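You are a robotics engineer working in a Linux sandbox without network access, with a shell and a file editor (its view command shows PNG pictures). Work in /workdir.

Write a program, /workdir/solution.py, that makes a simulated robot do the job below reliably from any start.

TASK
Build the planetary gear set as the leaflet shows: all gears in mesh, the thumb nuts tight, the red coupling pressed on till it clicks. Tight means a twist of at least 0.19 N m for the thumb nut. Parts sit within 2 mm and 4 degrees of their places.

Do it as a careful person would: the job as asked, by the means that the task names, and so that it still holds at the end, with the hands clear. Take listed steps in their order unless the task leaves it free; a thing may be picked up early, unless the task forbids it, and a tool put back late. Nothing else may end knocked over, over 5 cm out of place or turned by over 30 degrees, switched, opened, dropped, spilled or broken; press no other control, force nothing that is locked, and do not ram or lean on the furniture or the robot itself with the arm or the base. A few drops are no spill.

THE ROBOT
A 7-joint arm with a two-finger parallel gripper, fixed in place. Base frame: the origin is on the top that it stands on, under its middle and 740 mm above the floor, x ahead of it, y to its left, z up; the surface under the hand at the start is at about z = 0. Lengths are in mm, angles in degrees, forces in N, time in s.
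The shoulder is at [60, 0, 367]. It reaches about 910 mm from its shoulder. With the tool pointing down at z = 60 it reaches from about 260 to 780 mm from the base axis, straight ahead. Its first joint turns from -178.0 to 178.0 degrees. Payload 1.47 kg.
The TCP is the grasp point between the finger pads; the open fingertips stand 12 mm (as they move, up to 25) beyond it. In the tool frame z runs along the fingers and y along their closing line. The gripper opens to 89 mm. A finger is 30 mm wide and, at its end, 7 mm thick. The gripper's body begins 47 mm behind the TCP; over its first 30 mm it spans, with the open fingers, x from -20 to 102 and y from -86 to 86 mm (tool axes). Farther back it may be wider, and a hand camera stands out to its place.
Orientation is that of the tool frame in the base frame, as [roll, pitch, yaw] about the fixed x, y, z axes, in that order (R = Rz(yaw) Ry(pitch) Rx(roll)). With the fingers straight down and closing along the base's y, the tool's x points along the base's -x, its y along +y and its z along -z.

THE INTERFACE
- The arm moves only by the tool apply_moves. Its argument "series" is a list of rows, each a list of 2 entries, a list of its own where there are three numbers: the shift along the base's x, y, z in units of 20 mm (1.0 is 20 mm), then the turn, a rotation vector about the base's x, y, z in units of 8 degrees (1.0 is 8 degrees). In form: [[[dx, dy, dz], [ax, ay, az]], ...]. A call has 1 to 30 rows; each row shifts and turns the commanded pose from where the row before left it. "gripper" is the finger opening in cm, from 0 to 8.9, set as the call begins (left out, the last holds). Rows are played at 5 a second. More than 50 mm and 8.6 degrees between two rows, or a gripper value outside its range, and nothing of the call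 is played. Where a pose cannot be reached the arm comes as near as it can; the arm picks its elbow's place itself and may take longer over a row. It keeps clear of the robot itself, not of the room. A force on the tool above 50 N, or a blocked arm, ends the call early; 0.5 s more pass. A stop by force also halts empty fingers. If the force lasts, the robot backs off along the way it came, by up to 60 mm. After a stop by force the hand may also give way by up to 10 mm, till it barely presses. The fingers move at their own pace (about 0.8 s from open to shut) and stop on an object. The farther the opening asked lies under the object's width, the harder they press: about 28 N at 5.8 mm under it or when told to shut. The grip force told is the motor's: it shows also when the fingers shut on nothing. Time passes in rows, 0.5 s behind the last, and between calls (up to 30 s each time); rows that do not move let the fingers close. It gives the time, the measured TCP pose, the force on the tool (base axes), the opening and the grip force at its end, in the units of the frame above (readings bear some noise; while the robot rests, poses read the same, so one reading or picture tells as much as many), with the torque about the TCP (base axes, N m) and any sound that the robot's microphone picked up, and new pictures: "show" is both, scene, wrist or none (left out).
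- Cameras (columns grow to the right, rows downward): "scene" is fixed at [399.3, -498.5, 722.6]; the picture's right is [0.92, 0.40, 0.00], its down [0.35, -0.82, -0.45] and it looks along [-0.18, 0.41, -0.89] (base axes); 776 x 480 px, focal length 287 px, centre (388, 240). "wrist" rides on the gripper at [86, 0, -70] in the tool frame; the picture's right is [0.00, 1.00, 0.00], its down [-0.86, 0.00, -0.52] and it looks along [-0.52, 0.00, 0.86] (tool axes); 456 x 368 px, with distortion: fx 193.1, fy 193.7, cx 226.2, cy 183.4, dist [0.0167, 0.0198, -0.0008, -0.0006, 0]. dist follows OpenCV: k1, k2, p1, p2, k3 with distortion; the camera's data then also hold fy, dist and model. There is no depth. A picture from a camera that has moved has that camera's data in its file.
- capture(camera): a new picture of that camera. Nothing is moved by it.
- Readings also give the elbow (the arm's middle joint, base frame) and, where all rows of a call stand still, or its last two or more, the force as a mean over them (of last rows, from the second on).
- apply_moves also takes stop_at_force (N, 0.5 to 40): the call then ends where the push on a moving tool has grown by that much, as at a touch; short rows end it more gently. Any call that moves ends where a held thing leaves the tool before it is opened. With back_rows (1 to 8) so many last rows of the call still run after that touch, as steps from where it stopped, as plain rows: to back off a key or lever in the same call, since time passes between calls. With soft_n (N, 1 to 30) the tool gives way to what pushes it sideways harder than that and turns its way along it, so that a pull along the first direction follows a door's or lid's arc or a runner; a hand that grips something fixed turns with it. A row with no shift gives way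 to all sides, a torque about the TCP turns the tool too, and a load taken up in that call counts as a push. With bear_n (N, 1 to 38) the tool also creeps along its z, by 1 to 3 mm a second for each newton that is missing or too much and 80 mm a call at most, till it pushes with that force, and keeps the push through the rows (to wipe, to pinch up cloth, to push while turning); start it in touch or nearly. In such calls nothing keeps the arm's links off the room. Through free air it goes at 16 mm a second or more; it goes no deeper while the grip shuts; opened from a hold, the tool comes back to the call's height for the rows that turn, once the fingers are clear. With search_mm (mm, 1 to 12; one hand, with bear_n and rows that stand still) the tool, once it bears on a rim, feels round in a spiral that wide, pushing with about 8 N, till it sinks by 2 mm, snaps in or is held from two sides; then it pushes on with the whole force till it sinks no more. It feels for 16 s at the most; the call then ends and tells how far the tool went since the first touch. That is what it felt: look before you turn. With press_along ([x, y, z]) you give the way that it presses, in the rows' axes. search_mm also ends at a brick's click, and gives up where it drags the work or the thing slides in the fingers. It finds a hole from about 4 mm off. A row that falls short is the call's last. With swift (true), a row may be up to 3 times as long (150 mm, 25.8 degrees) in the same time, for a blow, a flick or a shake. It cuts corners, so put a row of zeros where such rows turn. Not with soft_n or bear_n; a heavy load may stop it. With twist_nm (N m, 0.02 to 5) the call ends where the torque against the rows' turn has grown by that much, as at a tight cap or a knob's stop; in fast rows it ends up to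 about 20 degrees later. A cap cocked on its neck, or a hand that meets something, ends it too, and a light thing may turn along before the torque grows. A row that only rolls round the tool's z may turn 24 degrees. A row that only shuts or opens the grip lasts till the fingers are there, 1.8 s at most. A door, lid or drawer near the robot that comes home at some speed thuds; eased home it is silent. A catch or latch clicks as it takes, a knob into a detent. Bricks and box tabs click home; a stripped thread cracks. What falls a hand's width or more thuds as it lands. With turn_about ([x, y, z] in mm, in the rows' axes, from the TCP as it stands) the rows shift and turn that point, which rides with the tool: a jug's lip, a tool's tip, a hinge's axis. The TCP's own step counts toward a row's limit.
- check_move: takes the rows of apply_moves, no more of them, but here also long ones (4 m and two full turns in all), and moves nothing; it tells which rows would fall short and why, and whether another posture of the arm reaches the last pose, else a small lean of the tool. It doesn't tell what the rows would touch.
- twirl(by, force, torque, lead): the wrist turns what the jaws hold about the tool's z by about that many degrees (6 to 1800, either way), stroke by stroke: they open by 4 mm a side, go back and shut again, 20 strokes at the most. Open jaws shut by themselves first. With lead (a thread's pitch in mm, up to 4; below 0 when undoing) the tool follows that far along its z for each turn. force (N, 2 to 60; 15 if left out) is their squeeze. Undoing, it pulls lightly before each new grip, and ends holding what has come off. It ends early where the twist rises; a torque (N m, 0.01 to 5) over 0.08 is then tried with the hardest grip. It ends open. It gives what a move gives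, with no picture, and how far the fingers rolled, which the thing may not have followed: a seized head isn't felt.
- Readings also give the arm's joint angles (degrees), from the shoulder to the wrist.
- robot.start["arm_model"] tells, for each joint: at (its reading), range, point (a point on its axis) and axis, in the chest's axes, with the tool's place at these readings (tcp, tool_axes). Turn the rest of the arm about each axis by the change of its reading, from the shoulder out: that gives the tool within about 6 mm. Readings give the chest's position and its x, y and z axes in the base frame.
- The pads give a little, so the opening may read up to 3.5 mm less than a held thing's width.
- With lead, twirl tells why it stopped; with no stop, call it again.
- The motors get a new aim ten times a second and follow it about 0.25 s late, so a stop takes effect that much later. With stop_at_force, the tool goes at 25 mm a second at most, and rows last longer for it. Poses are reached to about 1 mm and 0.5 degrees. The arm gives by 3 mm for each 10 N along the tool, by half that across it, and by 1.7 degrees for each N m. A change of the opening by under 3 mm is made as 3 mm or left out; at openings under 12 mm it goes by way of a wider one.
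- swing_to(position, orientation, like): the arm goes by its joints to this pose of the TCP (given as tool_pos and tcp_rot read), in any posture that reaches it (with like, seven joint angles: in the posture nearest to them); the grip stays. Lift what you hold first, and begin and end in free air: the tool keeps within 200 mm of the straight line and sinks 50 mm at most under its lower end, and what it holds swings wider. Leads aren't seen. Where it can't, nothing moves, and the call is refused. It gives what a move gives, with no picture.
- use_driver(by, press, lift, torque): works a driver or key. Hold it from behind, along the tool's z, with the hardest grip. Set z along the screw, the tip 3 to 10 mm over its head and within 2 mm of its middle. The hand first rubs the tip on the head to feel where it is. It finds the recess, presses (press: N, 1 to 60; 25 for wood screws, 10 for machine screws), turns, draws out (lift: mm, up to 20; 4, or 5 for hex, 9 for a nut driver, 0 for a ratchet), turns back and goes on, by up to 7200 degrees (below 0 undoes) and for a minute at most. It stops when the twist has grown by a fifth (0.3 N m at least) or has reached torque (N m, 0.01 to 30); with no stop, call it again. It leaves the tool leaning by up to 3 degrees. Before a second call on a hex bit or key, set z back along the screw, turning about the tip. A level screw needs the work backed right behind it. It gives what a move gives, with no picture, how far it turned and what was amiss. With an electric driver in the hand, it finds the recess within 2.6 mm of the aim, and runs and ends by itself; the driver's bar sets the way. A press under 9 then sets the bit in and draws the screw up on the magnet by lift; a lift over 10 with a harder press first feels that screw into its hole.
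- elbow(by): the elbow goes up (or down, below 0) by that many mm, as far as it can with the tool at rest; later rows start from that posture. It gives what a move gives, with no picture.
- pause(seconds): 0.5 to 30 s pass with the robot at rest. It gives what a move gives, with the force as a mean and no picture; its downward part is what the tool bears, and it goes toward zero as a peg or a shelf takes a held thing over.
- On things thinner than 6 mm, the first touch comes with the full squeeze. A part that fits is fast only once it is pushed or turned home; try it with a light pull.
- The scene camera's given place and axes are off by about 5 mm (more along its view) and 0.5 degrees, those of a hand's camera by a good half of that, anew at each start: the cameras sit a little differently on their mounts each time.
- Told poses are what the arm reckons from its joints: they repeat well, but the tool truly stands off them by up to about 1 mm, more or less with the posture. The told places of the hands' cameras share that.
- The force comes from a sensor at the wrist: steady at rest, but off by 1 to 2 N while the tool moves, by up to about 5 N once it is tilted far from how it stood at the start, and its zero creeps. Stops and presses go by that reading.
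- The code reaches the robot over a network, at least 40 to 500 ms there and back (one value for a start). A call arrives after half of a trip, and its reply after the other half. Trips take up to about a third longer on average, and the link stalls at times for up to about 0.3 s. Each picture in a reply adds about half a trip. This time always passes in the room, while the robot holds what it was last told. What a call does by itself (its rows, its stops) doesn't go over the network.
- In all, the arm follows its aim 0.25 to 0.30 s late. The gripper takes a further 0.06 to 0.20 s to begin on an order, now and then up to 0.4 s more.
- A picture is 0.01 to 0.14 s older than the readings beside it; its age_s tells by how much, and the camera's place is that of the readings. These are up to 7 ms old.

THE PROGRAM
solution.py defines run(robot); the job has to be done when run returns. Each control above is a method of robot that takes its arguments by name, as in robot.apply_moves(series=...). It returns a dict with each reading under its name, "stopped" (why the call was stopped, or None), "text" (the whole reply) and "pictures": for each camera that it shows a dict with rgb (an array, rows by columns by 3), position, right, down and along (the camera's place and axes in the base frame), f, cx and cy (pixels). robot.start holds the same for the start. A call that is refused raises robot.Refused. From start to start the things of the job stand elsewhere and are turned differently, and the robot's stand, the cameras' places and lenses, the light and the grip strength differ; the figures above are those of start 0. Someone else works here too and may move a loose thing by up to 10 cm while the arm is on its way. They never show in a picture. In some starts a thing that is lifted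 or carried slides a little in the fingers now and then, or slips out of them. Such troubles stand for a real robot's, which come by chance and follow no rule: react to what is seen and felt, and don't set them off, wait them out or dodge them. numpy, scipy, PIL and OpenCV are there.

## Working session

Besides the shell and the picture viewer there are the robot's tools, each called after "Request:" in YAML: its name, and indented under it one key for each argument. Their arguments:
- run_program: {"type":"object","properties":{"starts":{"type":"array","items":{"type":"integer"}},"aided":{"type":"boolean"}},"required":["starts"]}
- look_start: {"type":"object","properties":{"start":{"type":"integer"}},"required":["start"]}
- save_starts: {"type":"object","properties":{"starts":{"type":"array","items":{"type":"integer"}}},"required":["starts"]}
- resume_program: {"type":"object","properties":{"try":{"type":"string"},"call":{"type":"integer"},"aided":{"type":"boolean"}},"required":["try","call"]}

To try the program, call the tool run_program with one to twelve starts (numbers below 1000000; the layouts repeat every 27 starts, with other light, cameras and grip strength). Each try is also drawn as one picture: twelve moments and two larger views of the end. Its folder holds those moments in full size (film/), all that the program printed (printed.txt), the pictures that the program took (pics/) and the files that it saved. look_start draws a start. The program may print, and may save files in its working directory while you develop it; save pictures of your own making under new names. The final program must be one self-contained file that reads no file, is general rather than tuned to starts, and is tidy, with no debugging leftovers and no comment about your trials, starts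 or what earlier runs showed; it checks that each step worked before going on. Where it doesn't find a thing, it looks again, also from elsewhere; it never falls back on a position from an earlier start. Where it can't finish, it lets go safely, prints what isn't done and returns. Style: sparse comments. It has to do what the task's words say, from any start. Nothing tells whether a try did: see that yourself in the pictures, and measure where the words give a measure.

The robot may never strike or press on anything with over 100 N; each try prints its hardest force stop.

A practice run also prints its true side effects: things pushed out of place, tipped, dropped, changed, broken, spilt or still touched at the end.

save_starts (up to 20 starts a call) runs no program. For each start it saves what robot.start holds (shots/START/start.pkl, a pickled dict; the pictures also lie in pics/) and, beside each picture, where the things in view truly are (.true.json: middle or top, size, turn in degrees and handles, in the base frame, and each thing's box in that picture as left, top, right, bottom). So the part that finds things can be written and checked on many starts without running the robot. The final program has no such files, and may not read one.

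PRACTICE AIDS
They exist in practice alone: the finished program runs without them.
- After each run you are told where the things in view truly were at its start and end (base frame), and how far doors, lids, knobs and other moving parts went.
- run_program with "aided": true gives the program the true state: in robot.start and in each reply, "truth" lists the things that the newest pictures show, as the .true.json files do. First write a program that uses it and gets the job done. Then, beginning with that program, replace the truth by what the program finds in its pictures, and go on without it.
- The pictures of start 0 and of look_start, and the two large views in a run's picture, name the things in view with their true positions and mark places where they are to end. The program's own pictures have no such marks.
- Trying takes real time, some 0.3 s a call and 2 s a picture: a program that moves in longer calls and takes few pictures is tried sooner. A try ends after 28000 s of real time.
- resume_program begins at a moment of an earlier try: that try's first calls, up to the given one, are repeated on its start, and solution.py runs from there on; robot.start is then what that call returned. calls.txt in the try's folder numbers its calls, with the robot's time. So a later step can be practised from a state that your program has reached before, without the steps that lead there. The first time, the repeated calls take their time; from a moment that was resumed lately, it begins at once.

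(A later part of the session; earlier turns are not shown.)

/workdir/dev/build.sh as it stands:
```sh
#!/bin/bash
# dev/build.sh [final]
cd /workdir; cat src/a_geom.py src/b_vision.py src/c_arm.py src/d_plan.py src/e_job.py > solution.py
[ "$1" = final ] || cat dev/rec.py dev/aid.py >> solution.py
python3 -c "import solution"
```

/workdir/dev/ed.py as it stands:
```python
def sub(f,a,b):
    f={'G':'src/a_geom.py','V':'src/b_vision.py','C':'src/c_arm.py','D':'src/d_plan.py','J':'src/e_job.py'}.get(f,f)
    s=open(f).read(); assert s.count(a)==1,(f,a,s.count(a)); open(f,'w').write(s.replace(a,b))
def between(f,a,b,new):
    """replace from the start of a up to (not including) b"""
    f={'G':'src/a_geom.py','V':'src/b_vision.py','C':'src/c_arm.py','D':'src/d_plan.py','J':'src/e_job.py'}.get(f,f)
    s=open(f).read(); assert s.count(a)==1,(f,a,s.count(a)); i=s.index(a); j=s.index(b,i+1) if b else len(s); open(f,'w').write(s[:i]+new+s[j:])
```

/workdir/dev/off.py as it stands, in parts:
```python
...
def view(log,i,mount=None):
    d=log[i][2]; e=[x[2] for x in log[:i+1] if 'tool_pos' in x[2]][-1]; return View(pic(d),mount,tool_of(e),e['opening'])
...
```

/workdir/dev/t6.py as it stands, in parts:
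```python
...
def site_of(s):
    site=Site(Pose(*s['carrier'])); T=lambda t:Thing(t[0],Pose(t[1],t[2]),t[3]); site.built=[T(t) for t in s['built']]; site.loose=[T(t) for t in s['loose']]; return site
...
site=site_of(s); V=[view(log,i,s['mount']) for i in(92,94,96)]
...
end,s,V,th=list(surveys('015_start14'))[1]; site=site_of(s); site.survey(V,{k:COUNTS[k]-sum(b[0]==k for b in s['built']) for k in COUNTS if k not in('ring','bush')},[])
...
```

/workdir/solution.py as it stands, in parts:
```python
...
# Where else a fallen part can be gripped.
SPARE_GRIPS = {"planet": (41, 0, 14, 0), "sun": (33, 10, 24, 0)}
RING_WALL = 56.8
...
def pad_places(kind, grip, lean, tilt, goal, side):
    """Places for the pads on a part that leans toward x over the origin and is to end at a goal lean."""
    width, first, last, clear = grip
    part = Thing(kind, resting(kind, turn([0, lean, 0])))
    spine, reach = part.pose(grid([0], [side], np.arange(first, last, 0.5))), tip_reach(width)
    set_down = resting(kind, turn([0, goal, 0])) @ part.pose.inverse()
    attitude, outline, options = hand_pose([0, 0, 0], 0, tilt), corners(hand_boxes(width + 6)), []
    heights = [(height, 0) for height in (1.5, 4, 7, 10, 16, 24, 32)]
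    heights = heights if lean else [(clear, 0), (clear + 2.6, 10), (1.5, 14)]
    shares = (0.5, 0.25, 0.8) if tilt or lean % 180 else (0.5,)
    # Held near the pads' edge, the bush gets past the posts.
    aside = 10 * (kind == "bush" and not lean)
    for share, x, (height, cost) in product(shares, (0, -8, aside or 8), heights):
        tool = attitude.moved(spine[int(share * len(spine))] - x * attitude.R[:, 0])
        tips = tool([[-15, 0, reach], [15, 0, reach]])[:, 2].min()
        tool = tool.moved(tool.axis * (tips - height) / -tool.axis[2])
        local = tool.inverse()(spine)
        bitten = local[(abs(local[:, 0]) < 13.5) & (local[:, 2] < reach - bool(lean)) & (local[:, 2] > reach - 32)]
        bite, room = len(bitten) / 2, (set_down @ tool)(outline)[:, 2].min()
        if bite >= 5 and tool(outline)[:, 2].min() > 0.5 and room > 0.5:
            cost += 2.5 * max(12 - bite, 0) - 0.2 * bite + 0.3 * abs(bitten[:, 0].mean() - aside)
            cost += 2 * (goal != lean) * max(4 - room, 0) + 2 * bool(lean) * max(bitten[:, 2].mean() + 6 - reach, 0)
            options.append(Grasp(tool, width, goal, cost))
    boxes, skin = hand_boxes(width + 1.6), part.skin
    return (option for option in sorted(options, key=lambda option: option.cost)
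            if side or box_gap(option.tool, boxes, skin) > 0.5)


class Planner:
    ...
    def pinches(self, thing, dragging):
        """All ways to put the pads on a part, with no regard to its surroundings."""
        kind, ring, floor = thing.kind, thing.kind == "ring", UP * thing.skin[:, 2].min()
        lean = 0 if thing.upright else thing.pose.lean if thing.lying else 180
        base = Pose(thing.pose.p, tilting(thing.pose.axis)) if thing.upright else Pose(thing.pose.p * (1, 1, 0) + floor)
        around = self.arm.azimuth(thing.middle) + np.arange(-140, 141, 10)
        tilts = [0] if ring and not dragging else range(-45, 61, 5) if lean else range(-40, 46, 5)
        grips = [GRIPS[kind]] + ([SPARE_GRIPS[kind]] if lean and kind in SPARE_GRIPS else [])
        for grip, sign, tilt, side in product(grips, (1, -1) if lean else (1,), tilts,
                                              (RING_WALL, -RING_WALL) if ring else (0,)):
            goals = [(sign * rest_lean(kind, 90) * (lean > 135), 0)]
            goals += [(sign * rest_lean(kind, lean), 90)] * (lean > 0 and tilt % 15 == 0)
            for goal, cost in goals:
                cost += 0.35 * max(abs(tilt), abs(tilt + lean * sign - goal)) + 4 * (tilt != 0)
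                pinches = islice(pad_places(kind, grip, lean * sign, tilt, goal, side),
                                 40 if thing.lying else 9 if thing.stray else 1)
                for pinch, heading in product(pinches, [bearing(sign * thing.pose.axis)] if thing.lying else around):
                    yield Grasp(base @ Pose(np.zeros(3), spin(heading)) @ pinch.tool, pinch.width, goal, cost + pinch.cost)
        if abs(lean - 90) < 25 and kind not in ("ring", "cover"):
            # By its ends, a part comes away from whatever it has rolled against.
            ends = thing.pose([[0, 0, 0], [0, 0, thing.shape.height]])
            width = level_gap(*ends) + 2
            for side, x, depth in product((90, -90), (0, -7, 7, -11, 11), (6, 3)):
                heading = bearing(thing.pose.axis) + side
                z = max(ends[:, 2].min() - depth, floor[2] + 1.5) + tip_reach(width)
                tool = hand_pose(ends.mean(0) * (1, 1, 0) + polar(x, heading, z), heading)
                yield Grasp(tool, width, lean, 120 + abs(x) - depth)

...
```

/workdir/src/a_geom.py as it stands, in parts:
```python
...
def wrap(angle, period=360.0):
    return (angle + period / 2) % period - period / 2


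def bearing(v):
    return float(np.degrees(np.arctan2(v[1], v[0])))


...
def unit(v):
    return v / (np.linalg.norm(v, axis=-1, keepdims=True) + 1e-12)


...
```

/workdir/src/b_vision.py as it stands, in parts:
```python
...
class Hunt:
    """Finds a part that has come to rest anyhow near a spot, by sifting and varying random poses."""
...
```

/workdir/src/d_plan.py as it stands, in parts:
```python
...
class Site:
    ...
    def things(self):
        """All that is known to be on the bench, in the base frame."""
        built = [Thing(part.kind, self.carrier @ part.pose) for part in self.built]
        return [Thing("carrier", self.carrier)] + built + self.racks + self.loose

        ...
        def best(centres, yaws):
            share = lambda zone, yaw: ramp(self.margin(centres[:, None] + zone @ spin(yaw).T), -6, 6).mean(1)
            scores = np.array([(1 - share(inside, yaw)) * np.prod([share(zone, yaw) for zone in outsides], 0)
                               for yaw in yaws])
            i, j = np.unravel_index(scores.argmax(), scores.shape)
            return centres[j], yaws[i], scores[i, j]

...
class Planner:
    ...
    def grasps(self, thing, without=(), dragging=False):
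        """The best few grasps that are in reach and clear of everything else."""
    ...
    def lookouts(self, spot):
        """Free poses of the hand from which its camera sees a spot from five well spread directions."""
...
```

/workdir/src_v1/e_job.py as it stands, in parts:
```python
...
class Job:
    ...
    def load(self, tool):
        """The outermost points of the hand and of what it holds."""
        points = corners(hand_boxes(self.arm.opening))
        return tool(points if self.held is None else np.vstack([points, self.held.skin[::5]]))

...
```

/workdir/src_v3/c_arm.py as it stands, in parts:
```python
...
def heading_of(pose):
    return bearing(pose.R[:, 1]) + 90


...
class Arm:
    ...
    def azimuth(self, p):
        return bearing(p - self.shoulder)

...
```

```bash
cd /workdir; cat > dev/t7.py <<'EOF'
exec(open('dev/t6.py').read().split("ims=[]")[0])
log=pickle.load(open('runs/015_start20/log.pkl','rb')); s=[x for x in pickle.load(open('runs/015_start20/states.pkl','rb')) if x['call']<=88][-1]
j=job(20); site=site_of(s); j.site=j.planner.site=site; V=[view(log,i,s['mount']) for i in(92,94,96)]
t=Hunt(V,'pin',np.array([485.,7,0]),site.things()).best(); site.loose.append(t)
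t0=time.time()
for g in j.planner.grasps(t): print(round(g.cost),g.lean,g.opening,'tilt',round(180-g.tool.lean),round(heading_of(g.tool)),g.tool.p,g.hover.p)
print(time.time()-t0)
for spot in ([485,7,40],[193,-100,15],[790,100,15],[170,0,15]):
    t0=time.time(); L=j.planner.lookouts(np.array(spot,float)); print(spot,round(time.time()-t0,1))
    for tool in L: w=tool([86,0,-70])-spot; print('   ',tool.p.round(),'roll',round(wrap(heading_of(tool)-j.arm.azimuth(tool.p))),'tilt',round(180-tool.lean),'cam az',round(bearing(w)),'zen',round(np.degrees(np.arccos(unit(w)[2]))),'d',round(np.linalg.norm(w)))
EOF
python3 dev/t7.py
```

```text
0.2249758243560791
[485, 7, 40] 0.1
    [506.  29. 110.] roll -138 tilt 0 cam az -134 zen 22 d 151
    [477.  15. 115.] roll -46 tilt 15 cam az -44 zen 37 d 151
    [455.   6. 110.] roll 0 tilt 0 cam az 1 zen 22 d 151
    [485.  -4. 115.] roll 91 tilt 15 cam az 91 zen 37 d 151
    [507. -14. 110.] roll 138 tilt 0 cam az 136 zen 22 d 151
[193, -100, 15] 0.1
    [257. -15. 139.] roll -123 tilt 30 cam az 53 zen 16 d 237
    [ 195. -112.  177.] roll -42 tilt 15 cam az -82 zen 29 d 237
    [ 196. -102.  144.] roll 0 tilt 15 cam az -37 zen 31 d 203
    [205. -98. 177.] roll 42 tilt 15 cam az 8 zen 29 d 237
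    [ 129. -185.  139.] roll 123 tilt 30 cam az -127 zen 16 d 237
[790, 100, 15] 0.1
    [793. 103. 115.] roll -135 tilt 15 cam az -127 zen 34 d 174
    [737.  93.  99.] roll 0 tilt 15 cam az 8 zen 4 d 174
    [760.  96. 110.] roll 0 tilt 0 cam az 8 zen 19 d 174
    [702.  88. 108.] roll 0 tilt 30 cam az -172 zen 14 d 203
    [793.  97. 115.] roll 135 tilt 15 cam az 143 zen 34 d 174
[170, 0, 15] 0.1
    [170. 106. 139.] roll -134 tilt 30 cam az 90 zen 16 d 237
    [208. -38. 169.] roll -31 tilt 30 cam az -45 zen 44 d 237
    [224.   0. 169.] roll 0 tilt 30 cam az 0 zen 44 d 237
    [208.  38. 169.] roll 31 tilt 30 cam az 45 zen 44 d 237
    [ 170. -106.  139.] roll 134 tilt 30 cam az -90 zen 16 d 237
```

```bash
cd /workdir; python3 - <<'EOF'
exec(open('dev/ed.py').read())
sub('D','SPARE_GRIPS = {"planet"','SPARE_GRIPS = {"pin": (20, 9, 16.2, 0), "planet"')
sub('D','product(shares, (0, -8, aside or 8), heights)','product(shares, (0, -5, 5, -10, 10) if lean else (0, -8, aside or 8), heights)')
sub('D','40 if thing.lying else 9','60 if thing.lying else 9')
EOF
python3 dev/t7.py | head -8
python3 - <<'EOF'
import json
plan={18:0,11:1,3:2,6:2,9:4,13:5,15:5,17:7,19:8,21:8,26:9,12:10}
D={}
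for n,s in plan.items():
    c=[t for t in json.load(open(f'/workdir/shots/{n}/pics/000_scene.true.json'))['things'] if t['name']=='planet carrier'][0]['centre']
    D[(c[0],c[1])]=s
print(D)
open('/workdir/dev/inject.py','w').write(f'\nDROPS.update({D}); LIMIT=1150\n')
EOF
dev/build.sh; cat dev/inject.py >> solution.py; python3 -c "import solution"
```

```text
146 -97 27 tilt 0 57 [484.07  37.6   53.7 ] [484.07  37.6  104.19]
151 97 27 tilt 0 237 [484.07  37.6   53.7 ] [484.07  37.6  104.19]
0.9454426765441895
[485, 7, 40] 0.1
    [506.  29. 110.] roll -138 tilt 0 cam az -134 zen 22 d 151
    [477.  15. 115.] roll -46 tilt 15 cam az -44 zen 37 d 151
    [455.   6. 110.] roll 0 tilt 0 cam az 1 zen 22 d 151
    [485.  -4. 115.] roll 91 tilt 15 cam az 91 zen 37 d 151
{(503.0, -112.0): 0, (434.0, 80.0): 1, (502.0, -48.0): 2, (448.0, -60.0): 2, (295.0, -440.0): 4, (476.0, 94.0): 5, (504.0, -133.0): 5, (541.0, -5.0): 7, (481.0, 55.0): 8, (500.0, 35.0): 8, (499.0, 79.0): 9, (528.0, 178.0): 10}
```

Request:
run_program:
  starts: [18,11,3,6,9,13,15,17,19,21,26,12]
  aided: true

```text
start 18: the program ran to its end; ended at 1199 s after 589 calls; force stops 0; side effects: none; picture: runs/016_start18/film.png
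truly, at the start (base frame, mm): planet carrier middle [503.0, -112.0, 32.0], turned -102.0 degrees; ring gear middle [315.0, -205.0, 7.0], turned 0.0 degrees; planet pin middle [526.0, 12.0, 25.0], turned -14.0 degrees; planet gear middle [628.0, -307.0, 12.0], turned 160.0 degrees; planet pin middle [435.0, 18.0, 25.0], turned 49.0 degrees; planet gear middle [431.0, -253.0, 12.0], turned -154.0 degrees; planet pin middle [640.0, -133.0, 25.0], turned -33.0 degrees; planet gear middle [637.0, -207.0, 12.0], turned 70.0 degrees; bronze bush middle [414.0, -314.0, 7.0], turned -54.0 degrees; sun gear middle [769.0, 65.0, 35.0], turned 168.0 degrees; carrier cover middle [329.0, -70.0, 9.0], turned 4.0 degrees; thumb nut middle [659.0, 3.0, 12.0], turned 152.0 degrees; thumb nut middle [704.0, -204.0, 12.0], turned 122.0 degrees; thumb nut middle [759.0, -269.0, 12.0], turned 23.0 degrees; drive coupling middle [196.0, -269.0, 13.0], turned 149.0 degrees
truly, at the end (base frame, mm): planet carrier middle [497.0, -116.0, 32.0], turned -102.0 degrees; ring gear middle [498.0, -115.0, 29.0], turned 56.0 degrees; planet pin middle [530.0, -122.0, 30.0], turned -1.0 degrees; planet gear middle [487.0, -83.0, 34.0], turned -109.0 degrees; planet pin middle [475.0, -141.0, 30.0], turned 6.0 degrees; planet gear middle [391.0, -75.0, 21.0], turned -122.0 degrees; planet pin middle [487.0, -83.0, 30.0], turned -1.0 degrees; planet gear middle [530.0, -122.0, 34.0], turned -12.0 degrees; bronze bush middle [497.0, -116.0, 14.0], turned -108.0 degrees; sun gear middle [769.0, 65.0, 35.0], turned 168.0 degrees; carrier cover middle [329.0, -70.0, 9.0], turned 4.0 degrees; thumb nut middle [659.0, 3.0, 12.0], turned 152.0 degrees; thumb nut middle [704.0, -204.0, 12.0], turned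 122.0 degrees; thumb nut middle [759.0, -269.0, 12.0], turned 23.0 degrees; drive coupling middle [196.0, -269.0, 13.0], turned 149.0 degrees; leaflet middle [462.0, 171.0, 133.0], turned -7.0 degrees
ring: the ring slipped out of the fingers
ring: the ring is not on its seat
bush: the bush slipped out of the fingers
pin: the pin slipped out of the fingers
pin: the pin is not on its seat
pin: the pin slipped out of the fingers
pin: the pin slipped out of the fingers
planet: the planet slipped out of the fingers
planet: the planet slipped out of the fingers
Stopped: time limit of this test. Not done: planet, sun, cover, nut, nut, nut, coupling

start 11: the program ran to its end; ended at 671 s after 297 calls; force stops 0; side effects: none; picture: runs/016_start11/film.png
truly, at the start (base frame, mm): planet carrier middle [434.0, 80.0, 32.0], turned -81.0 degrees; ring gear middle [227.0, -16.0, 7.0], turned 158.0 degrees; planet pin middle [802.0, -50.0, 25.0], turned -130.0 degrees; planet gear middle [685.0, 84.0, 12.0], turned 31.0 degrees; planet pin middle [569.0, 70.0, 25.0], turned -21.0 degrees; planet gear middle [544.0, -48.0, 12.0], turned -148.0 degrees; planet pin middle [779.0, 51.0, 25.0], turned 57.0 degrees; planet gear middle [716.0, -57.0, 12.0], turned -132.0 degrees; bronze bush middle [655.0, 197.0, 7.0], turned 129.0 degrees; sun gear middle [841.0, 47.0, 35.0], turned 96.0 degrees; carrier cover middle [174.0, 162.0, 9.0], turned 176.0 degrees; thumb nut middle [459.0, -110.0, 12.0], turned -149.0 degrees; thumb nut middle [617.0, -62.0, 12.0], turned -148.0 degrees; thumb nut middle [610.0, 9.0, 12.0], turned -159.0 degrees; drive coupling middle [458.0, -49.0, 13.0], turned 149.0 degrees; leaflet middle [490.0, 372.0, 133.0],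 turned 0.0 degrees
truly, at the end (base frame, mm): planet carrier middle [434.0, 80.0, 32.0], turned -81.0 degrees; ring gear middle [435.0, 80.0, 29.0], turned -86.0 degrees; planet pin middle [802.0, -50.0, 25.0], turned -130.0 degrees; planet gear middle [685.0, 84.0, 12.0], turned 31.0 degrees; planet pin middle [569.0, 70.0, 25.0], turned -21.0 degrees; planet gear middle [544.0, -48.0, 12.0], turned -148.0 degrees; planet pin middle [779.0, 51.0, 25.0], turned 57.0 degrees; planet gear middle [716.0, -57.0, 12.0], turned -132.0 degrees; bronze bush middle [445.0, 83.0, 21.0], turned 55.0 degrees; sun gear middle [841.0, 47.0, 35.0], turned 96.0 degrees; carrier cover middle [174.0, 162.0, 9.0], turned 176.0 degrees; thumb nut middle [459.0, -110.0, 12.0], turned -149.0 degrees; thumb nut middle [617.0, -62.0, 12.0], turned -148.0 degrees; thumb nut middle [610.0, 9.0, 12.0], turned -159.0 degrees; drive coupling middle [458.0, -49.0, 13.0], turned 149.0 degrees; leaflet middle [490.0, 372.0, 133.0], turned 0.0 degrees
bush: the bush slipped out of the fingers
bush: the bush cannot be reached
bush: the bush cannot be reached
bush: the bush cannot be reached
bush: the bush cannot be reached
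bush: the bush cannot be reached
bush: the bush cannot be reached
Stopped: the bush could not be fitted. Not done: bush, pin, pin, pin, planet, planet, planet, sun, cover, nut, nut, nut, coupling

start 3: the program ran to its end; ended at 1320 s after 728 calls; force stops 0; side effects: none; picture: runs/016_start3/film.png
truly, at the start (base frame, mm): planet carrier middle [502.0, -48.0, 32.0], turned 180.0 degrees; ring gear middle [714.0, 62.0, 7.0], turned -167.0 degrees; planet pin middle [684.0, -155.0, 25.0], turned -134.0 degrees; planet gear middle [546.0, -196.0, 12.0], turned 110.0 degrees; planet pin middle [344.0, 19.0, 25.0], turned -132.0 degrees; planet gear middle [232.0, -255.0, 12.0], turned -135.0 degrees; planet pin middle [405.0, -232.0, 25.0], turned 8.0 degrees; planet gear middle [345.0, -62.0, 12.0], turned -149.0 degrees; bronze bush middle [664.0, -54.0, 7.0], turned 136.0 degrees; sun gear middle [257.0, 99.0, 35.0], turned 173.0 degrees; carrier cover middle [832.0, -164.0, 9.0], turned -67.0 degrees; thumb nut middle [474.0, -156.0, 12.0], turned 149.0 degrees; thumb nut middle [390.0, -135.0, 12.0], turned -106.0 degrees; thumb nut middle [503.0, 64.0, 12.0], turned 78.0 degrees; drive coupling middle [828.0, -37.0, 13.0], turned -46.0 degrees; leaflet middle [526.0, -388.0, 133.0], turned 173.0 degrees
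truly, at the end (base frame, mm): planet carrier middle [502.0, -48.0, 32.0], turned 180.0 degrees; ring gear middle [502.0, -48.0, 29.0], turned -179.0 degrees; planet pin middle [532.0, -31.0, 30.0], turned -124.0 degrees; planet gear middle [546.0, -196.0, 12.0], turned 110.0 degrees; planet pin middle [502.0, -82.0, 30.0], turned -128.0 degrees; planet gear middle [232.0, -255.0, 12.0], turned -135.0 degrees; planet pin middle [473.0, -31.0, 30.0], turned -26.0 degrees; planet gear middle [345.0, -62.0, 12.0], turned -149.0 degrees; bronze bush middle [502.0, -48.0, 14.0], turned 171.0 degrees; sun gear middle [257.0, 99.0, 35.0], turned 173.0 degrees; carrier cover middle [832.0, -164.0, 9.0], turned -67.0 degrees; thumb nut middle [474.0, -156.0, 12.0], turned 149.0 degrees; thumb nut middle [390.0, -135.0, 12.0], turned -106.0 degrees; thumb nut middle [503.0, 64.0, 12.0], turned 78.0 degrees; drive coupling middle [828.0, -37.0, 13.0], turned -46.0 degrees; leaflet middle [526.0, -388.0, 133.0], turned 173.0 degrees
pin: the pin slipped out of the fingers
pin: the pin slipped out of the fingers
pin: the pin slipped out of the fingers
pin: the pin slipped out of the fingers
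pin: the pin slipped out of the fingers
pin: the pin slipped out of the fingers
Stopped: time limit of this test. Not done: planet, planet, planet, sun, cover, nut, nut, nut, coupling

start 6: the program ran to its end; ended at 1624 s after 817 calls; force stops 0; side effects: none; picture: runs/016_start6/film.png
truly, at the start (base frame, mm): planet carrier middle [448.0, -60.0, 32.0], turned 179.0 degrees; ring gear middle [665.0, 26.0, 7.0], turned 75.0 degrees; planet pin middle [331.0, 80.0, 25.0], turned -162.0 degrees; planet gear middle [302.0, -79.0, 12.0], turned -43.0 degrees; planet pin middle [368.0, -175.0, 25.0], turned 14.0 degrees; planet gear middle [335.0, -6.0, 12.0], turned 100.0 degrees; planet pin middle [361.0, -236.0, 25.0], turned 40.0 degrees; planet gear middle [259.0, 99.0, 12.0], turned 18.0 degrees; bronze bush middle [618.0, -200.0, 7.0], turned 178.0 degrees; sun gear middle [175.0, -223.0, 35.0], turned -20.0 degrees; carrier cover middle [848.0, 82.0, 9.0], turned -23.0 degrees; thumb nut middle [523.0, 111.0, 12.0], turned 63.0 degrees; thumb nut middle [453.0, 125.0, 12.0], turned -44.0 degrees; thumb nut middle [377.0, 76.0, 12.0], turned 18.0 degrees; drive coupling middle [677.0, -167.0, 13.0], turned -137.0 degrees
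truly, at the end (base frame, mm): planet carrier middle [448.0, -60.0, 32.0], turned 179.0 degrees; ring gear middle [448.0, -61.0, 29.0], turned 71.0 degrees; planet pin middle [478.0, -44.0, 30.0], turned 165.0 degrees; planet gear middle [448.0, -94.0, 34.0], turned -45.0 degrees; planet pin middle [448.0, -94.0, 30.0], turned 42.0 degrees; planet gear middle [573.0, -89.0, 12.0], turned 5.0 degrees; planet pin middle [420.0, -43.0, 30.0], turned -147.0 degrees; planet gear middle [633.0, 1.0, 21.0], turned 89.0 degrees; bronze bush middle [448.0, -60.0, 14.0], turned -141.0 degrees; sun gear middle [175.0, -223.0, 35.0], turned -20.0 degrees; carrier cover middle [848.0, 82.0, 9.0], turned -23.0 degrees; thumb nut middle [523.0, 111.0, 12.0], turned 64.0 degrees; thumb nut middle [450.0, 131.0, 12.0], turned -33.0 degrees; thumb nut middle [377.0, 76.0, 12.0], turned 18.0 degrees; drive coupling middle [677.0, -167.0, 13.0], turned -137.0 degrees; leaflet middle [380.0, -376.0, 133.0], turned 177.0 degrees
pin: the pin slipped out of the fingers
pin: the pin slipped out of the fingers
pin: the pin slipped out of the fingers
planet: the planet slipped out of the fingers
planet: the planet slipped out of the fingers
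planet: the planet slipped out of the fingers
planet: the planet slipped out of the fingers
planet: the planet slipped out of the fingers
planet: the planet is not where it was seen
planet: the planet is not where it was seen
planet: the fingers met something on their way to the planet
Stopped: the planet could not be fitted. Not done: planet, planet, sun, cover, nut, nut, nut, coupling

start 9: the program ran to its end; ended at 1190 s after 517 calls; force stops 0; side effects: none; picture: runs/016_start9/film.png
truly, at the start (base frame, mm): planet carrier middle [295.0, -440.0, 32.0], turned -50.0 degrees; ring gear middle [534.0, -527.0, 7.0], turned 153.0 degrees; planet pin middle [387.0, -310.0, 25.0], turned 110.0 degrees; planet gear middle [131.0, -228.0, 12.0], turned -2.0 degrees; planet pin middle [202.0, -549.0, 25.0], turned 132.0 degrees; planet gear middle [162.0, -382.0, 12.0], turned -33.0 degrees; planet pin middle [64.0, -195.0, 25.0], turned 169.0 degrees; planet gear middle [224.0, -189.0, 12.0], turned -97.0 degrees; bronze bush middle [439.0, -353.0, 7.0], turned -114.0 degrees; sun gear middle [211.0, -332.0, 35.0], turned 180.0 degrees; carrier cover middle [403.0, -680.0, 9.0], turned -62.0 degrees; thumb nut middle [341.0, -244.0, 12.0], turned 42.0 degrees; thumb nut middle [154.0, -506.0, 12.0], turned 54.0 degrees; thumb nut middle [53.0, -413.0, 12.0], turned 69.0 degrees; drive coupling middle [361.0, -553.0, 13.0], turned -137.0 degrees; leaflet middle [20.0, -650.0, 133.0], turned 140.0 degrees
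truly, at the end (base frame, mm): planet carrier middle [294.0, -440.0, 32.0], turned -49.0 degrees; ring gear middle [294.0, -440.0, 29.0], turned 116.0 degrees; planet pin middle [320.0, -418.0, 30.0], turned 117.0 degrees; planet gear middle [295.0, -434.0, 43.0], turned -35.0 degrees; planet pin middle [263.0, -429.0, 30.0], turned 159.0 degrees; planet gear middle [283.0, -473.0, 46.0], turned 24.0 degrees; planet pin middle [303.0, -473.0, 31.0], turned -173.0 degrees; planet gear middle [320.0, -418.0, 34.0], turned -111.0 degrees; sun gear middle [211.0, -332.0, 35.0], turned 180.0 degrees; carrier cover middle [403.0, -680.0, 9.0], turned -62.0 degrees; thumb nut middle [341.0, -244.0, 12.0], turned 42.0 degrees; thumb nut middle [154.0, -506.0, 12.0], turned 54.0 degrees; thumb nut middle [53.0, -413.0, 12.0], turned 69.0 degrees; drive coupling middle [361.0, -553.0, 13.0], turned -137.0 degrees; leaflet middle [20.0, -650.0, 133.0], turned 140.0 degrees
pin: the pin slipped out of the fingers
planet: the planet slipped out of the fingers
planet: the planet slipped out of the fingers
planet: swing_to was refused: it found no way there; nothing moved
planet: the planet cannot be reached
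planet: the planet cannot be reached
planet: the planet cannot be reached
planet: the planet cannot be reached
planet: the planet cannot be reached
Stopped: the planet could not be fitted. Not done: planet, planet, sun, cover, nut, nut, nut, coupling

start 13: the program ran to its end; ended at 829 s after 427 calls; force stops 0; side effects: none; picture: runs/016_start13/film.png
truly, at the start (base frame, mm): planet carrier middle [476.0, 94.0, 32.0], turned 11.0 degrees; ring gear middle [267.0, -89.0, 7.0], turned 95.0 degrees; planet pin middle [521.0, -38.0, 25.0], turned 74.0 degrees; planet gear middle [674.0, -35.0, 12.0], turned -61.0 degrees; planet pin middle [771.0, 286.0, 25.0], turned -138.0 degrees; planet gear middle [620.0, 61.0, 12.0], turned -44.0 degrees; planet pin middle [499.0, 222.0, 25.0], turned -175.0 degrees; planet gear middle [608.0, -111.0, 12.0], turned 17.0 degrees; bronze bush middle [281.0, 25.0, 7.0], turned 27.0 degrees; sun gear middle [816.0, 150.0, 40.0], turned 0.0 degrees; carrier cover middle [229.0, 197.0, 9.0], turned -80.0 degrees; thumb nut middle [714.0, 87.0, 12.0], turned 143.0 degrees; thumb nut middle [735.0, -70.0, 12.0], turned 112.0 degrees; thumb nut middle [611.0, -44.0, 12.0], turned -37.0 degrees; drive coupling middle [348.0, 102.0, 13.0], turned 43.0 degrees; leaflet middle [525.0, 379.0, 133.0], turned -3.0 degrees
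truly, at the end (base frame, mm): planet carrier middle [476.0, 94.0, 32.0], turned 11.0 degrees; ring gear middle [475.0, 95.0, 29.0], turned 101.0 degrees; planet pin middle [469.0, 128.0, 30.0], turned 72.0 degrees; planet gear middle [674.0, -35.0, 12.0], turned -61.0 degrees; planet pin middle [507.0, 83.0, 30.0], turned 179.0 degrees; planet gear middle [620.0, 61.0, 12.0], turned -44.0 degrees; planet pin middle [450.0, 73.0, 30.0], turned 180.0 degrees; planet gear middle [463.0, 97.0, 35.0], turned 61.0 degrees; bronze bush middle [476.0, 94.0, 14.0], turned 0.0 degrees; sun gear middle [816.0, 150.0, 40.0], turned 0.0 degrees; carrier cover middle [229.0, 197.0, 9.0], turned -80.0 degrees; thumb nut middle [714.0, 87.0, 12.0], turned 143.0 degrees; thumb nut middle [735.0, -70.0, 12.0], turned 112.0 degrees; thumb nut middle [611.0, -44.0, 12.0], turned -37.0 degrees; drive coupling middle [348.0, 102.0, 13.0], turned 43.0 degrees; leaflet middle [525.0, 379.0, 133.0], turned -3.0 degrees
ring: the ring is not where it was seen
planet: the planet slipped out of the fingers
planet: the planet cannot be reached
planet: the planet cannot be reached
planet: the planet cannot be reached
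planet: the planet cannot be reached
planet: the planet cannot be reached
planet: the planet cannot be reached
Stopped: the planet could not be fitted. Not done: planet, planet, planet, sun, cover, nut, nut, nut, coupling

start 15: the program ran to its end; ended at 1483 s after 703 calls; force stops 0; side effects: none; picture: runs/016_start15/film.png
truly, at the start (base frame, mm): planet carrier middle [504.0, -133.0, 32.0], turned -177.0 degrees; ring gear middle [668.0, 5.0, 7.0], turned -84.0 degrees; planet pin middle [387.0, -63.0, 25.0], turned 88.0 degrees; planet gear middle [362.0, 20.0, 12.0], turned 128.0 degrees; planet pin middle [247.0, -25.0, 25.0], turned -67.0 degrees; planet gear middle [535.0, 56.0, 12.0], turned 24.0 degrees; planet pin middle [275.0, -266.0, 25.0], turned 100.0 degrees; planet gear middle [387.0, -261.0, 12.0], turned 113.0 degrees; bronze bush middle [616.0, -164.0, 7.0], turned 173.0 degrees; sun gear middle [347.0, -117.0, 35.0], turned -85.0 degrees; carrier cover middle [694.0, -186.0, 9.0], turned -179.0 degrees; thumb nut middle [328.0, -257.0, 12.0], turned -173.0 degrees; thumb nut middle [594.0, -247.0, 12.0], turned 108.0 degrees; thumb nut middle [276.0, -164.0, 12.0], turned 171.0 degrees; drive coupling middle [830.0, -249.0, 13.0], turned -29.0 degrees; leaflet middle [495.0, -400.0, 133.0], turned 180.0 degrees
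truly, at the end (base frame, mm): planet carrier middle [504.0, -133.0, 32.0], turned -177.0 degrees; ring gear middle [504.0, -134.0, 29.0], turned -77.0 degrees; planet pin middle [506.0, -167.0, 30.0], turned 101.0 degrees; planet gear middle [362.0, 20.0, 12.0], turned 128.0 degrees; planet pin middle [533.0, -115.0, 30.0], turned -164.0 degrees; planet gear middle [535.0, 56.0, 12.0], turned 24.0 degrees; planet pin middle [645.0, -80.0, 9.0], turned -103.0 degrees; planet gear middle [387.0, -261.0, 12.0], turned 113.0 degrees; bronze bush middle [505.0, -133.0, 14.0], turned -148.0 degrees; sun gear middle [347.0, -117.0, 35.0], turned -85.0 degrees; carrier cover middle [694.0, -186.0, 9.0], turned -179.0 degrees; thumb nut middle [328.0, -257.0, 12.0], turned -173.0 degrees; thumb nut middle [594.0, -247.0, 12.0], turned 108.0 degrees; thumb nut middle [276.0, -164.0, 12.0], turned 171.0 degrees; drive coupling middle [830.0, -249.0, 13.0], turned -29.0 degrees; leaflet middle [495.0, -400.0, 133.0], turned -180.0 degrees
pin: the pin slipped out of the fingers
pin: the pin cannot be reached
pin: the pin slipped out of the fingers
pin: the pin slipped out of the fingers
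pin: the arm did not get through: out of reach
pin: the pin slipped out of the fingers
Stopped: the pin could not be fitted. Not done: pin, planet, planet, planet, sun, cover, nut, nut, nut, coupling

start 17: the program ran to its end; ended at 1190 s after 625 calls; force stops 0; side effects: none; picture: runs/016_start17/film.png
truly, at the start (base frame, mm): planet carrier middle [541.0, -5.0, 32.0], turned 108.0 degrees; ring gear middle [757.0, 88.0, 7.0], turned -1.0 degrees; planet pin middle [252.0, -37.0, 25.0], turned 87.0 degrees; planet gear middle [196.0, 132.0, 12.0], turned 150.0 degrees; planet pin middle [484.0, -129.0, 25.0], turned -119.0 degrees; planet gear middle [517.0, 143.0, 12.0], turned 37.0 degrees; planet pin middle [254.0, 3.0, 25.0], turned 123.0 degrees; planet gear middle [233.0, -206.0, 12.0], turned 10.0 degrees; bronze bush middle [317.0, -15.0, 7.0], turned 9.0 degrees; sun gear middle [319.0, -182.0, 35.0], turned -56.0 degrees; carrier cover middle [868.0, -62.0, 9.0], turned 38.0 degrees; thumb nut middle [329.0, 29.0, 12.0], turned -97.0 degrees; thumb nut middle [411.0, 4.0, 12.0], turned -69.0 degrees; thumb nut middle [409.0, -65.0, 12.0], turned 82.0 degrees; drive coupling middle [704.0, -68.0, 13.0], turned -120.0 degrees
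truly, at the end (base frame, mm): planet carrier middle [540.0, -5.0, 32.0], turned 108.0 degrees; ring gear middle [540.0, -4.0, 29.0], turned 53.0 degrees; planet pin middle [566.0, -27.0, 30.0], turned -172.0 degrees; planet gear middle [548.0, 28.0, 34.0], turned 158.0 degrees; planet pin middle [508.0, -16.0, 30.0], turned -106.0 degrees; planet gear middle [508.0, -16.0, 34.0], turned 123.0 degrees; planet pin middle [548.0, 28.0, 30.0], turned 74.0 degrees; planet gear middle [566.0, -27.0, 34.0], turned 76.0 degrees; sun gear middle [539.0, -4.0, 48.0], turned 58.0 degrees; carrier cover middle [491.0, -106.0, 22.0], turned -6.0 degrees; thumb nut middle [329.0, 29.0, 12.0], turned -97.0 degrees; thumb nut middle [411.0, 4.0, 12.0], turned -69.0 degrees; thumb nut middle [409.0, -65.0, 12.0], turned 82.0 degrees; drive coupling middle [704.0, -68.0, 13.0], turned -120.0 degrees; leaflet middle [579.0, -285.0, 133.0], turned 178.0 degrees
planet: the planet slipped out of the fingers
sun: the sun slipped out of the fingers
sun: the sun cannot be reached
cover: the cover slipped out of the fingers
cover: the fingers met something on their way to the cover
cover: the fingers met something on their way to the cover
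cover: the cover cannot be reached
cover: the cover cannot be reached
cover: the cover cannot be reached
cover: the fingers met something on their way to the cover
Stopped: the cover could not be fitted. Not done: cover, nut, nut, nut, coupling

start 19: the program ran to its end; ended at 972 s after 562 calls; force stops 0; side effects: none; picture: runs/016_start19/film.png
truly, at the start (base frame, mm): planet carrier middle [481.0, 55.0, 32.0], turned 90.0 degrees; ring gear middle [685.0, -52.0, 7.0], turned 13.0 degrees; planet pin middle [480.0, 161.0, 25.0], turned -8.0 degrees; planet gear middle [267.0, -158.0, 12.0], turned 108.0 degrees; planet pin middle [252.0, -35.0, 25.0], turned 80.0 degrees; planet gear middle [350.0, 49.0, 12.0], turned 142.0 degrees; planet pin middle [247.0, 141.0, 25.0], turned 74.0 degrees; planet gear middle [335.0, -27.0, 12.0], turned 146.0 degrees; bronze bush middle [448.0, -153.0, 7.0], turned 36.0 degrees; sun gear middle [132.0, -202.0, 35.0], turned -89.0 degrees; carrier cover middle [842.0, -41.0, 9.0], turned -26.0 degrees; thumb nut middle [394.0, -104.0, 12.0], turned -72.0 degrees; thumb nut middle [525.0, -169.0, 12.0], turned 124.0 degrees; thumb nut middle [365.0, -167.0, 12.0], turned 63.0 degrees; drive coupling middle [546.0, -91.0, 13.0], turned 60.0 degrees; leaflet middle [450.0, -339.0, 133.0], turned 175.0 degrees
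truly, at the end (base frame, mm): planet carrier middle [481.0, 55.0, 32.0], turned 90.0 degrees; ring gear middle [482.0, 55.0, 29.0], turned -13.0 degrees; planet gear middle [499.0, 84.0, 34.0], turned 72.0 degrees; planet pin middle [499.0, 84.0, 30.0], turned 13.0 degrees; planet gear middle [447.0, 55.0, 34.0], turned -144.0 degrees; planet pin middle [498.0, 25.0, 30.0], turned 116.0 degrees; planet gear middle [498.0, 25.0, 34.0], turned -166.0 degrees; sun gear middle [481.0, 54.0, 48.0], turned -17.0 degrees; carrier cover middle [459.0, 90.0, 65.0], turned -24.0 degrees; thumb nut middle [394.0, -104.0, 12.0], turned -72.0 degrees; thumb nut middle [525.0, -169.0, 12.0], turned 124.0 degrees; thumb nut middle [365.0, -167.0, 12.0], turned 63.0 degrees; drive coupling middle [546.0, -91.0, 13.0], turned 60.0 degrees
sun: the sun slipped out of the fingers
cover: the cover slipped out of the fingers
cover: the cover cannot be reached
cover: the cover cannot be reached
cover: the cover cannot be reached
cover: the cover cannot be reached
cover: the cover cannot be reached
cover: the cover cannot be reached
Stopped: the cover could not be fitted. Not done: cover, nut, nut, nut, coupling

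start 21: the program ran to its end; ended at 1369 s after 780 calls; force stops 0; side effects: none; picture: runs/016_start21/film.png
truly, at the start (base frame, mm): planet carrier middle [500.0, 35.0, 32.0], turned 180.0 degrees; ring gear middle [697.0, 135.0, 7.0], turned -160.0 degrees; planet pin middle [640.0, -5.0, 25.0], turned 21.0 degrees; planet gear middle [363.0, 39.0, 12.0], turned 115.0 degrees; planet pin middle [333.0, -112.0, 25.0], turned -172.0 degrees; planet gear middle [219.0, 166.0, 12.0], turned -122.0 degrees; planet pin middle [496.0, -80.0, 25.0], turned 7.0 degrees; planet gear middle [446.0, 178.0, 12.0], turned 149.0 degrees; bronze bush middle [536.0, 155.0, 7.0], turned 137.0 degrees; sun gear middle [442.0, -131.0, 35.0], turned -176.0 degrees; carrier cover middle [865.0, 55.0, 9.0], turned 165.0 degrees; thumb nut middle [231.0, -132.0, 12.0], turned 24.0 degrees; thumb nut middle [344.0, 136.0, 12.0], turned 46.0 degrees; thumb nut middle [265.0, 33.0, 12.0], turned 177.0 degrees; drive coupling middle [863.0, -52.0, 13.0], turned -93.0 degrees; leaflet middle [475.0, -285.0, 133.0], turned 177.0 degrees
truly, at the end (base frame, mm): planet carrier middle [500.0, 35.0, 32.0], turned 180.0 degrees; ring gear middle [499.0, 35.0, 29.0], turned -175.0 degrees; planet pin middle [529.0, 52.0, 30.0], turned 19.0 degrees; planet gear middle [529.0, 52.0, 34.0], turned -135.0 degrees; planet pin middle [471.0, 52.0, 30.0], turned -174.0 degrees; planet gear middle [470.0, 52.0, 34.0], turned -89.0 degrees; planet pin middle [500.0, 1.0, 30.0], turned 12.0 degrees; planet gear middle [500.0, 1.0, 34.0], turned 150.0 degrees; sun gear middle [500.0, 35.0, 47.0], turned 28.0 degrees; carrier cover middle [398.0, 80.0, 22.0],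 turned -160.0 degrees; thumb nut middle [231.0, -132.0, 12.0], turned 24.0 degrees; thumb nut middle [344.0, 136.0, 12.0], turned 46.0 degrees; thumb nut middle [265.0, 33.0, 12.0], turned 177.0 degrees; drive coupling middle [863.0, -52.0, 13.0], turned -93.0 degrees; leaflet middle [475.0, -285.0, 133.0], turned 177.0 degrees
planet: the planet slipped out of the fingers
sun: the sun slipped out of the fingers
sun: no sun was found
cover: the cover slipped out of the fingers
cover: the fingers met something on their way to the cover
cover: the fingers met something on their way to the cover
cover: the cover cannot be reached
cover: the cover cannot be reached
cover: the cover cannot be reached
cover: the cover cannot be reached
Stopped: the cover could not be fitted. Not done: cover, nut, nut, nut, coupling

start 26: the program ran to its end; ended at 1582 s after 924 calls; force stops 0; side effects: none; picture: runs/016_start26/film.png
truly, at the start (base frame, mm): planet carrier middle [499.0, 79.0, 32.0], turned -2.0 degrees; ring gear middle [239.0, -26.0, 7.0], turned 78.0 degrees; planet pin middle [509.0, 215.0, 25.0], turned -98.0 degrees; planet gear middle [442.0, 224.0, 12.0], turned 135.0 degrees; planet pin middle [563.0, 235.0, 25.0], turned -176.0 degrees; planet gear middle [614.0, 218.0, 12.0], turned 99.0 degrees; planet pin middle [748.0, 205.0, 25.0], turned 5.0 degrees; planet gear middle [595.0, -65.0, 12.0], turned -95.0 degrees; bronze bush middle [641.0, 36.0, 7.0], turned 93.0 degrees; sun gear middle [793.0, -20.0, 35.0], turned -114.0 degrees; carrier cover middle [260.0, 178.0, 9.0], turned -51.0 degrees; thumb nut middle [369.0, 200.0, 12.0], turned 38.0 degrees; thumb nut middle [733.0, -43.0, 12.0], turned 2.0 degrees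; thumb nut middle [723.0, 317.0, 12.0], turned -154.0 degrees; drive coupling middle [152.0, 163.0, 13.0], turned 27.0 degrees; leaflet middle [455.0, 393.0, 133.0], turned -4.0 degrees
truly, at the end (base frame, mm): planet carrier middle [499.0, 79.0, 32.0], turned -2.0 degrees; ring gear middle [499.0, 79.0, 29.0], turned 172.0 degrees; planet pin middle [500.0, 113.0, 30.0], turned -125.0 degrees; planet gear middle [500.0, 113.0, 34.0], turned 130.0 degrees; planet pin middle [469.0, 63.0, 30.0], turned 174.0 degrees; planet gear middle [528.0, 61.0, 34.0], turned 154.0 degrees; planet pin middle [528.0, 61.0, 30.0], turned 8.0 degrees; planet gear middle [470.0, 63.0, 34.0], turned 10.0 degrees; sun gear middle [499.0, 79.0, 47.0], turned -54.0 degrees; carrier cover middle [499.0, 79.0, 57.0], turned -122.0 degrees; thumb nut middle [365.0, 125.0, 12.0], turned 90.0 degrees; thumb nut middle [650.0, 104.0, 12.0], turned -117.0 degrees; thumb nut middle [531.0, 96.0, 65.0], turned 112.0 degrees; drive coupling middle [152.0, 163.0, 13.0], turned 27.0 degrees; leaflet middle [455.0, 393.0, 133.0], turned -4.0 degrees
cover: the cover slipped out of the fingers
nut: the nut slipped out of the fingers
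nut: the nut slipped out of the fingers
nut: the nut slipped out of the fingers
Stopped: the nut could not be fitted. Not done: nut, nut, coupling

start 12: the program ran to its end; ended at 1616 s after 900 calls; force stops 1, the hardest at 50 N; side effects: none; picture: runs/016_start12/film.png
truly, at the start (base frame, mm): planet carrier middle [528.0, 178.0, 32.0], turned -18.0 degrees; ring gear middle [378.0, 67.0, 7.0], turned 44.0 degrees; planet pin middle [467.0, 356.0, 25.0], turned 19.0 degrees; planet gear middle [564.0, 354.0, 12.0], turned -94.0 degrees; planet pin middle [402.0, 316.0, 25.0], turned 131.0 degrees; planet gear middle [641.0, 394.0, 12.0], turned 39.0 degrees; planet pin middle [642.0, 312.0, 25.0], turned -53.0 degrees; planet gear middle [739.0, 331.0, 12.0], turned -74.0 degrees; bronze bush middle [209.0, 38.0, 7.0], turned -141.0 degrees; sun gear middle [479.0, 466.0, 35.0], turned -121.0 degrees; carrier cover middle [255.0, 250.0, 9.0], turned 3.0 degrees; thumb nut middle [331.0, 368.0, 12.0], turned 6.0 degrees; thumb nut middle [699.0, 422.0, 12.0], turned 81.0 degrees; thumb nut middle [508.0, 566.0, 12.0], turned -69.0 degrees; drive coupling middle [411.0, -43.0, 13.0], turned 40.0 degrees
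truly, at the end (base frame, mm): planet carrier middle [516.0, 169.0, 32.0], turned -24.0 degrees; ring gear middle [516.0, 169.0, 29.0], turned 70.0 degrees; planet pin middle [482.0, 165.0, 30.0], turned 28.0 degrees; planet gear middle [529.0, 200.0, 34.0], turned -139.0 degrees; planet pin middle [529.0, 200.0, 30.0], turned 113.0 degrees; planet gear middle [482.0, 165.0, 34.0], turned 102.0 degrees; planet pin middle [536.0, 142.0, 30.0], turned -36.0 degrees; planet gear middle [536.0, 142.0, 34.0], turned -43.0 degrees; sun gear middle [516.0, 169.0, 47.0], turned -158.0 degrees; carrier cover middle [516.0, 169.0, 57.0], turned -23.0 degrees; thumb nut middle [552.0, 173.0, 65.0], turned 19.0 degrees; thumb nut middle [494.0, 198.0, 65.0], turned -22.0 degrees; drive coupling middle [411.0, -43.0, 13.0], turned 40.0 degrees
pin: the pin slipped out of the fingers
nut: the nut slipped out of the fingers
nut: the nut slipped out of the fingers
nut: the spot for the nut is not bare
nut: the nut slipped out of the fingers
nut: the nut slipped out of the fingers
nut: the nut slipped out of the fingers
nut: the nut cannot be reached
nut: the nut cannot be reached
nut: the nut cannot be reached
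Stopped: the nut could not be fitted. Not done: nut, coupling
```

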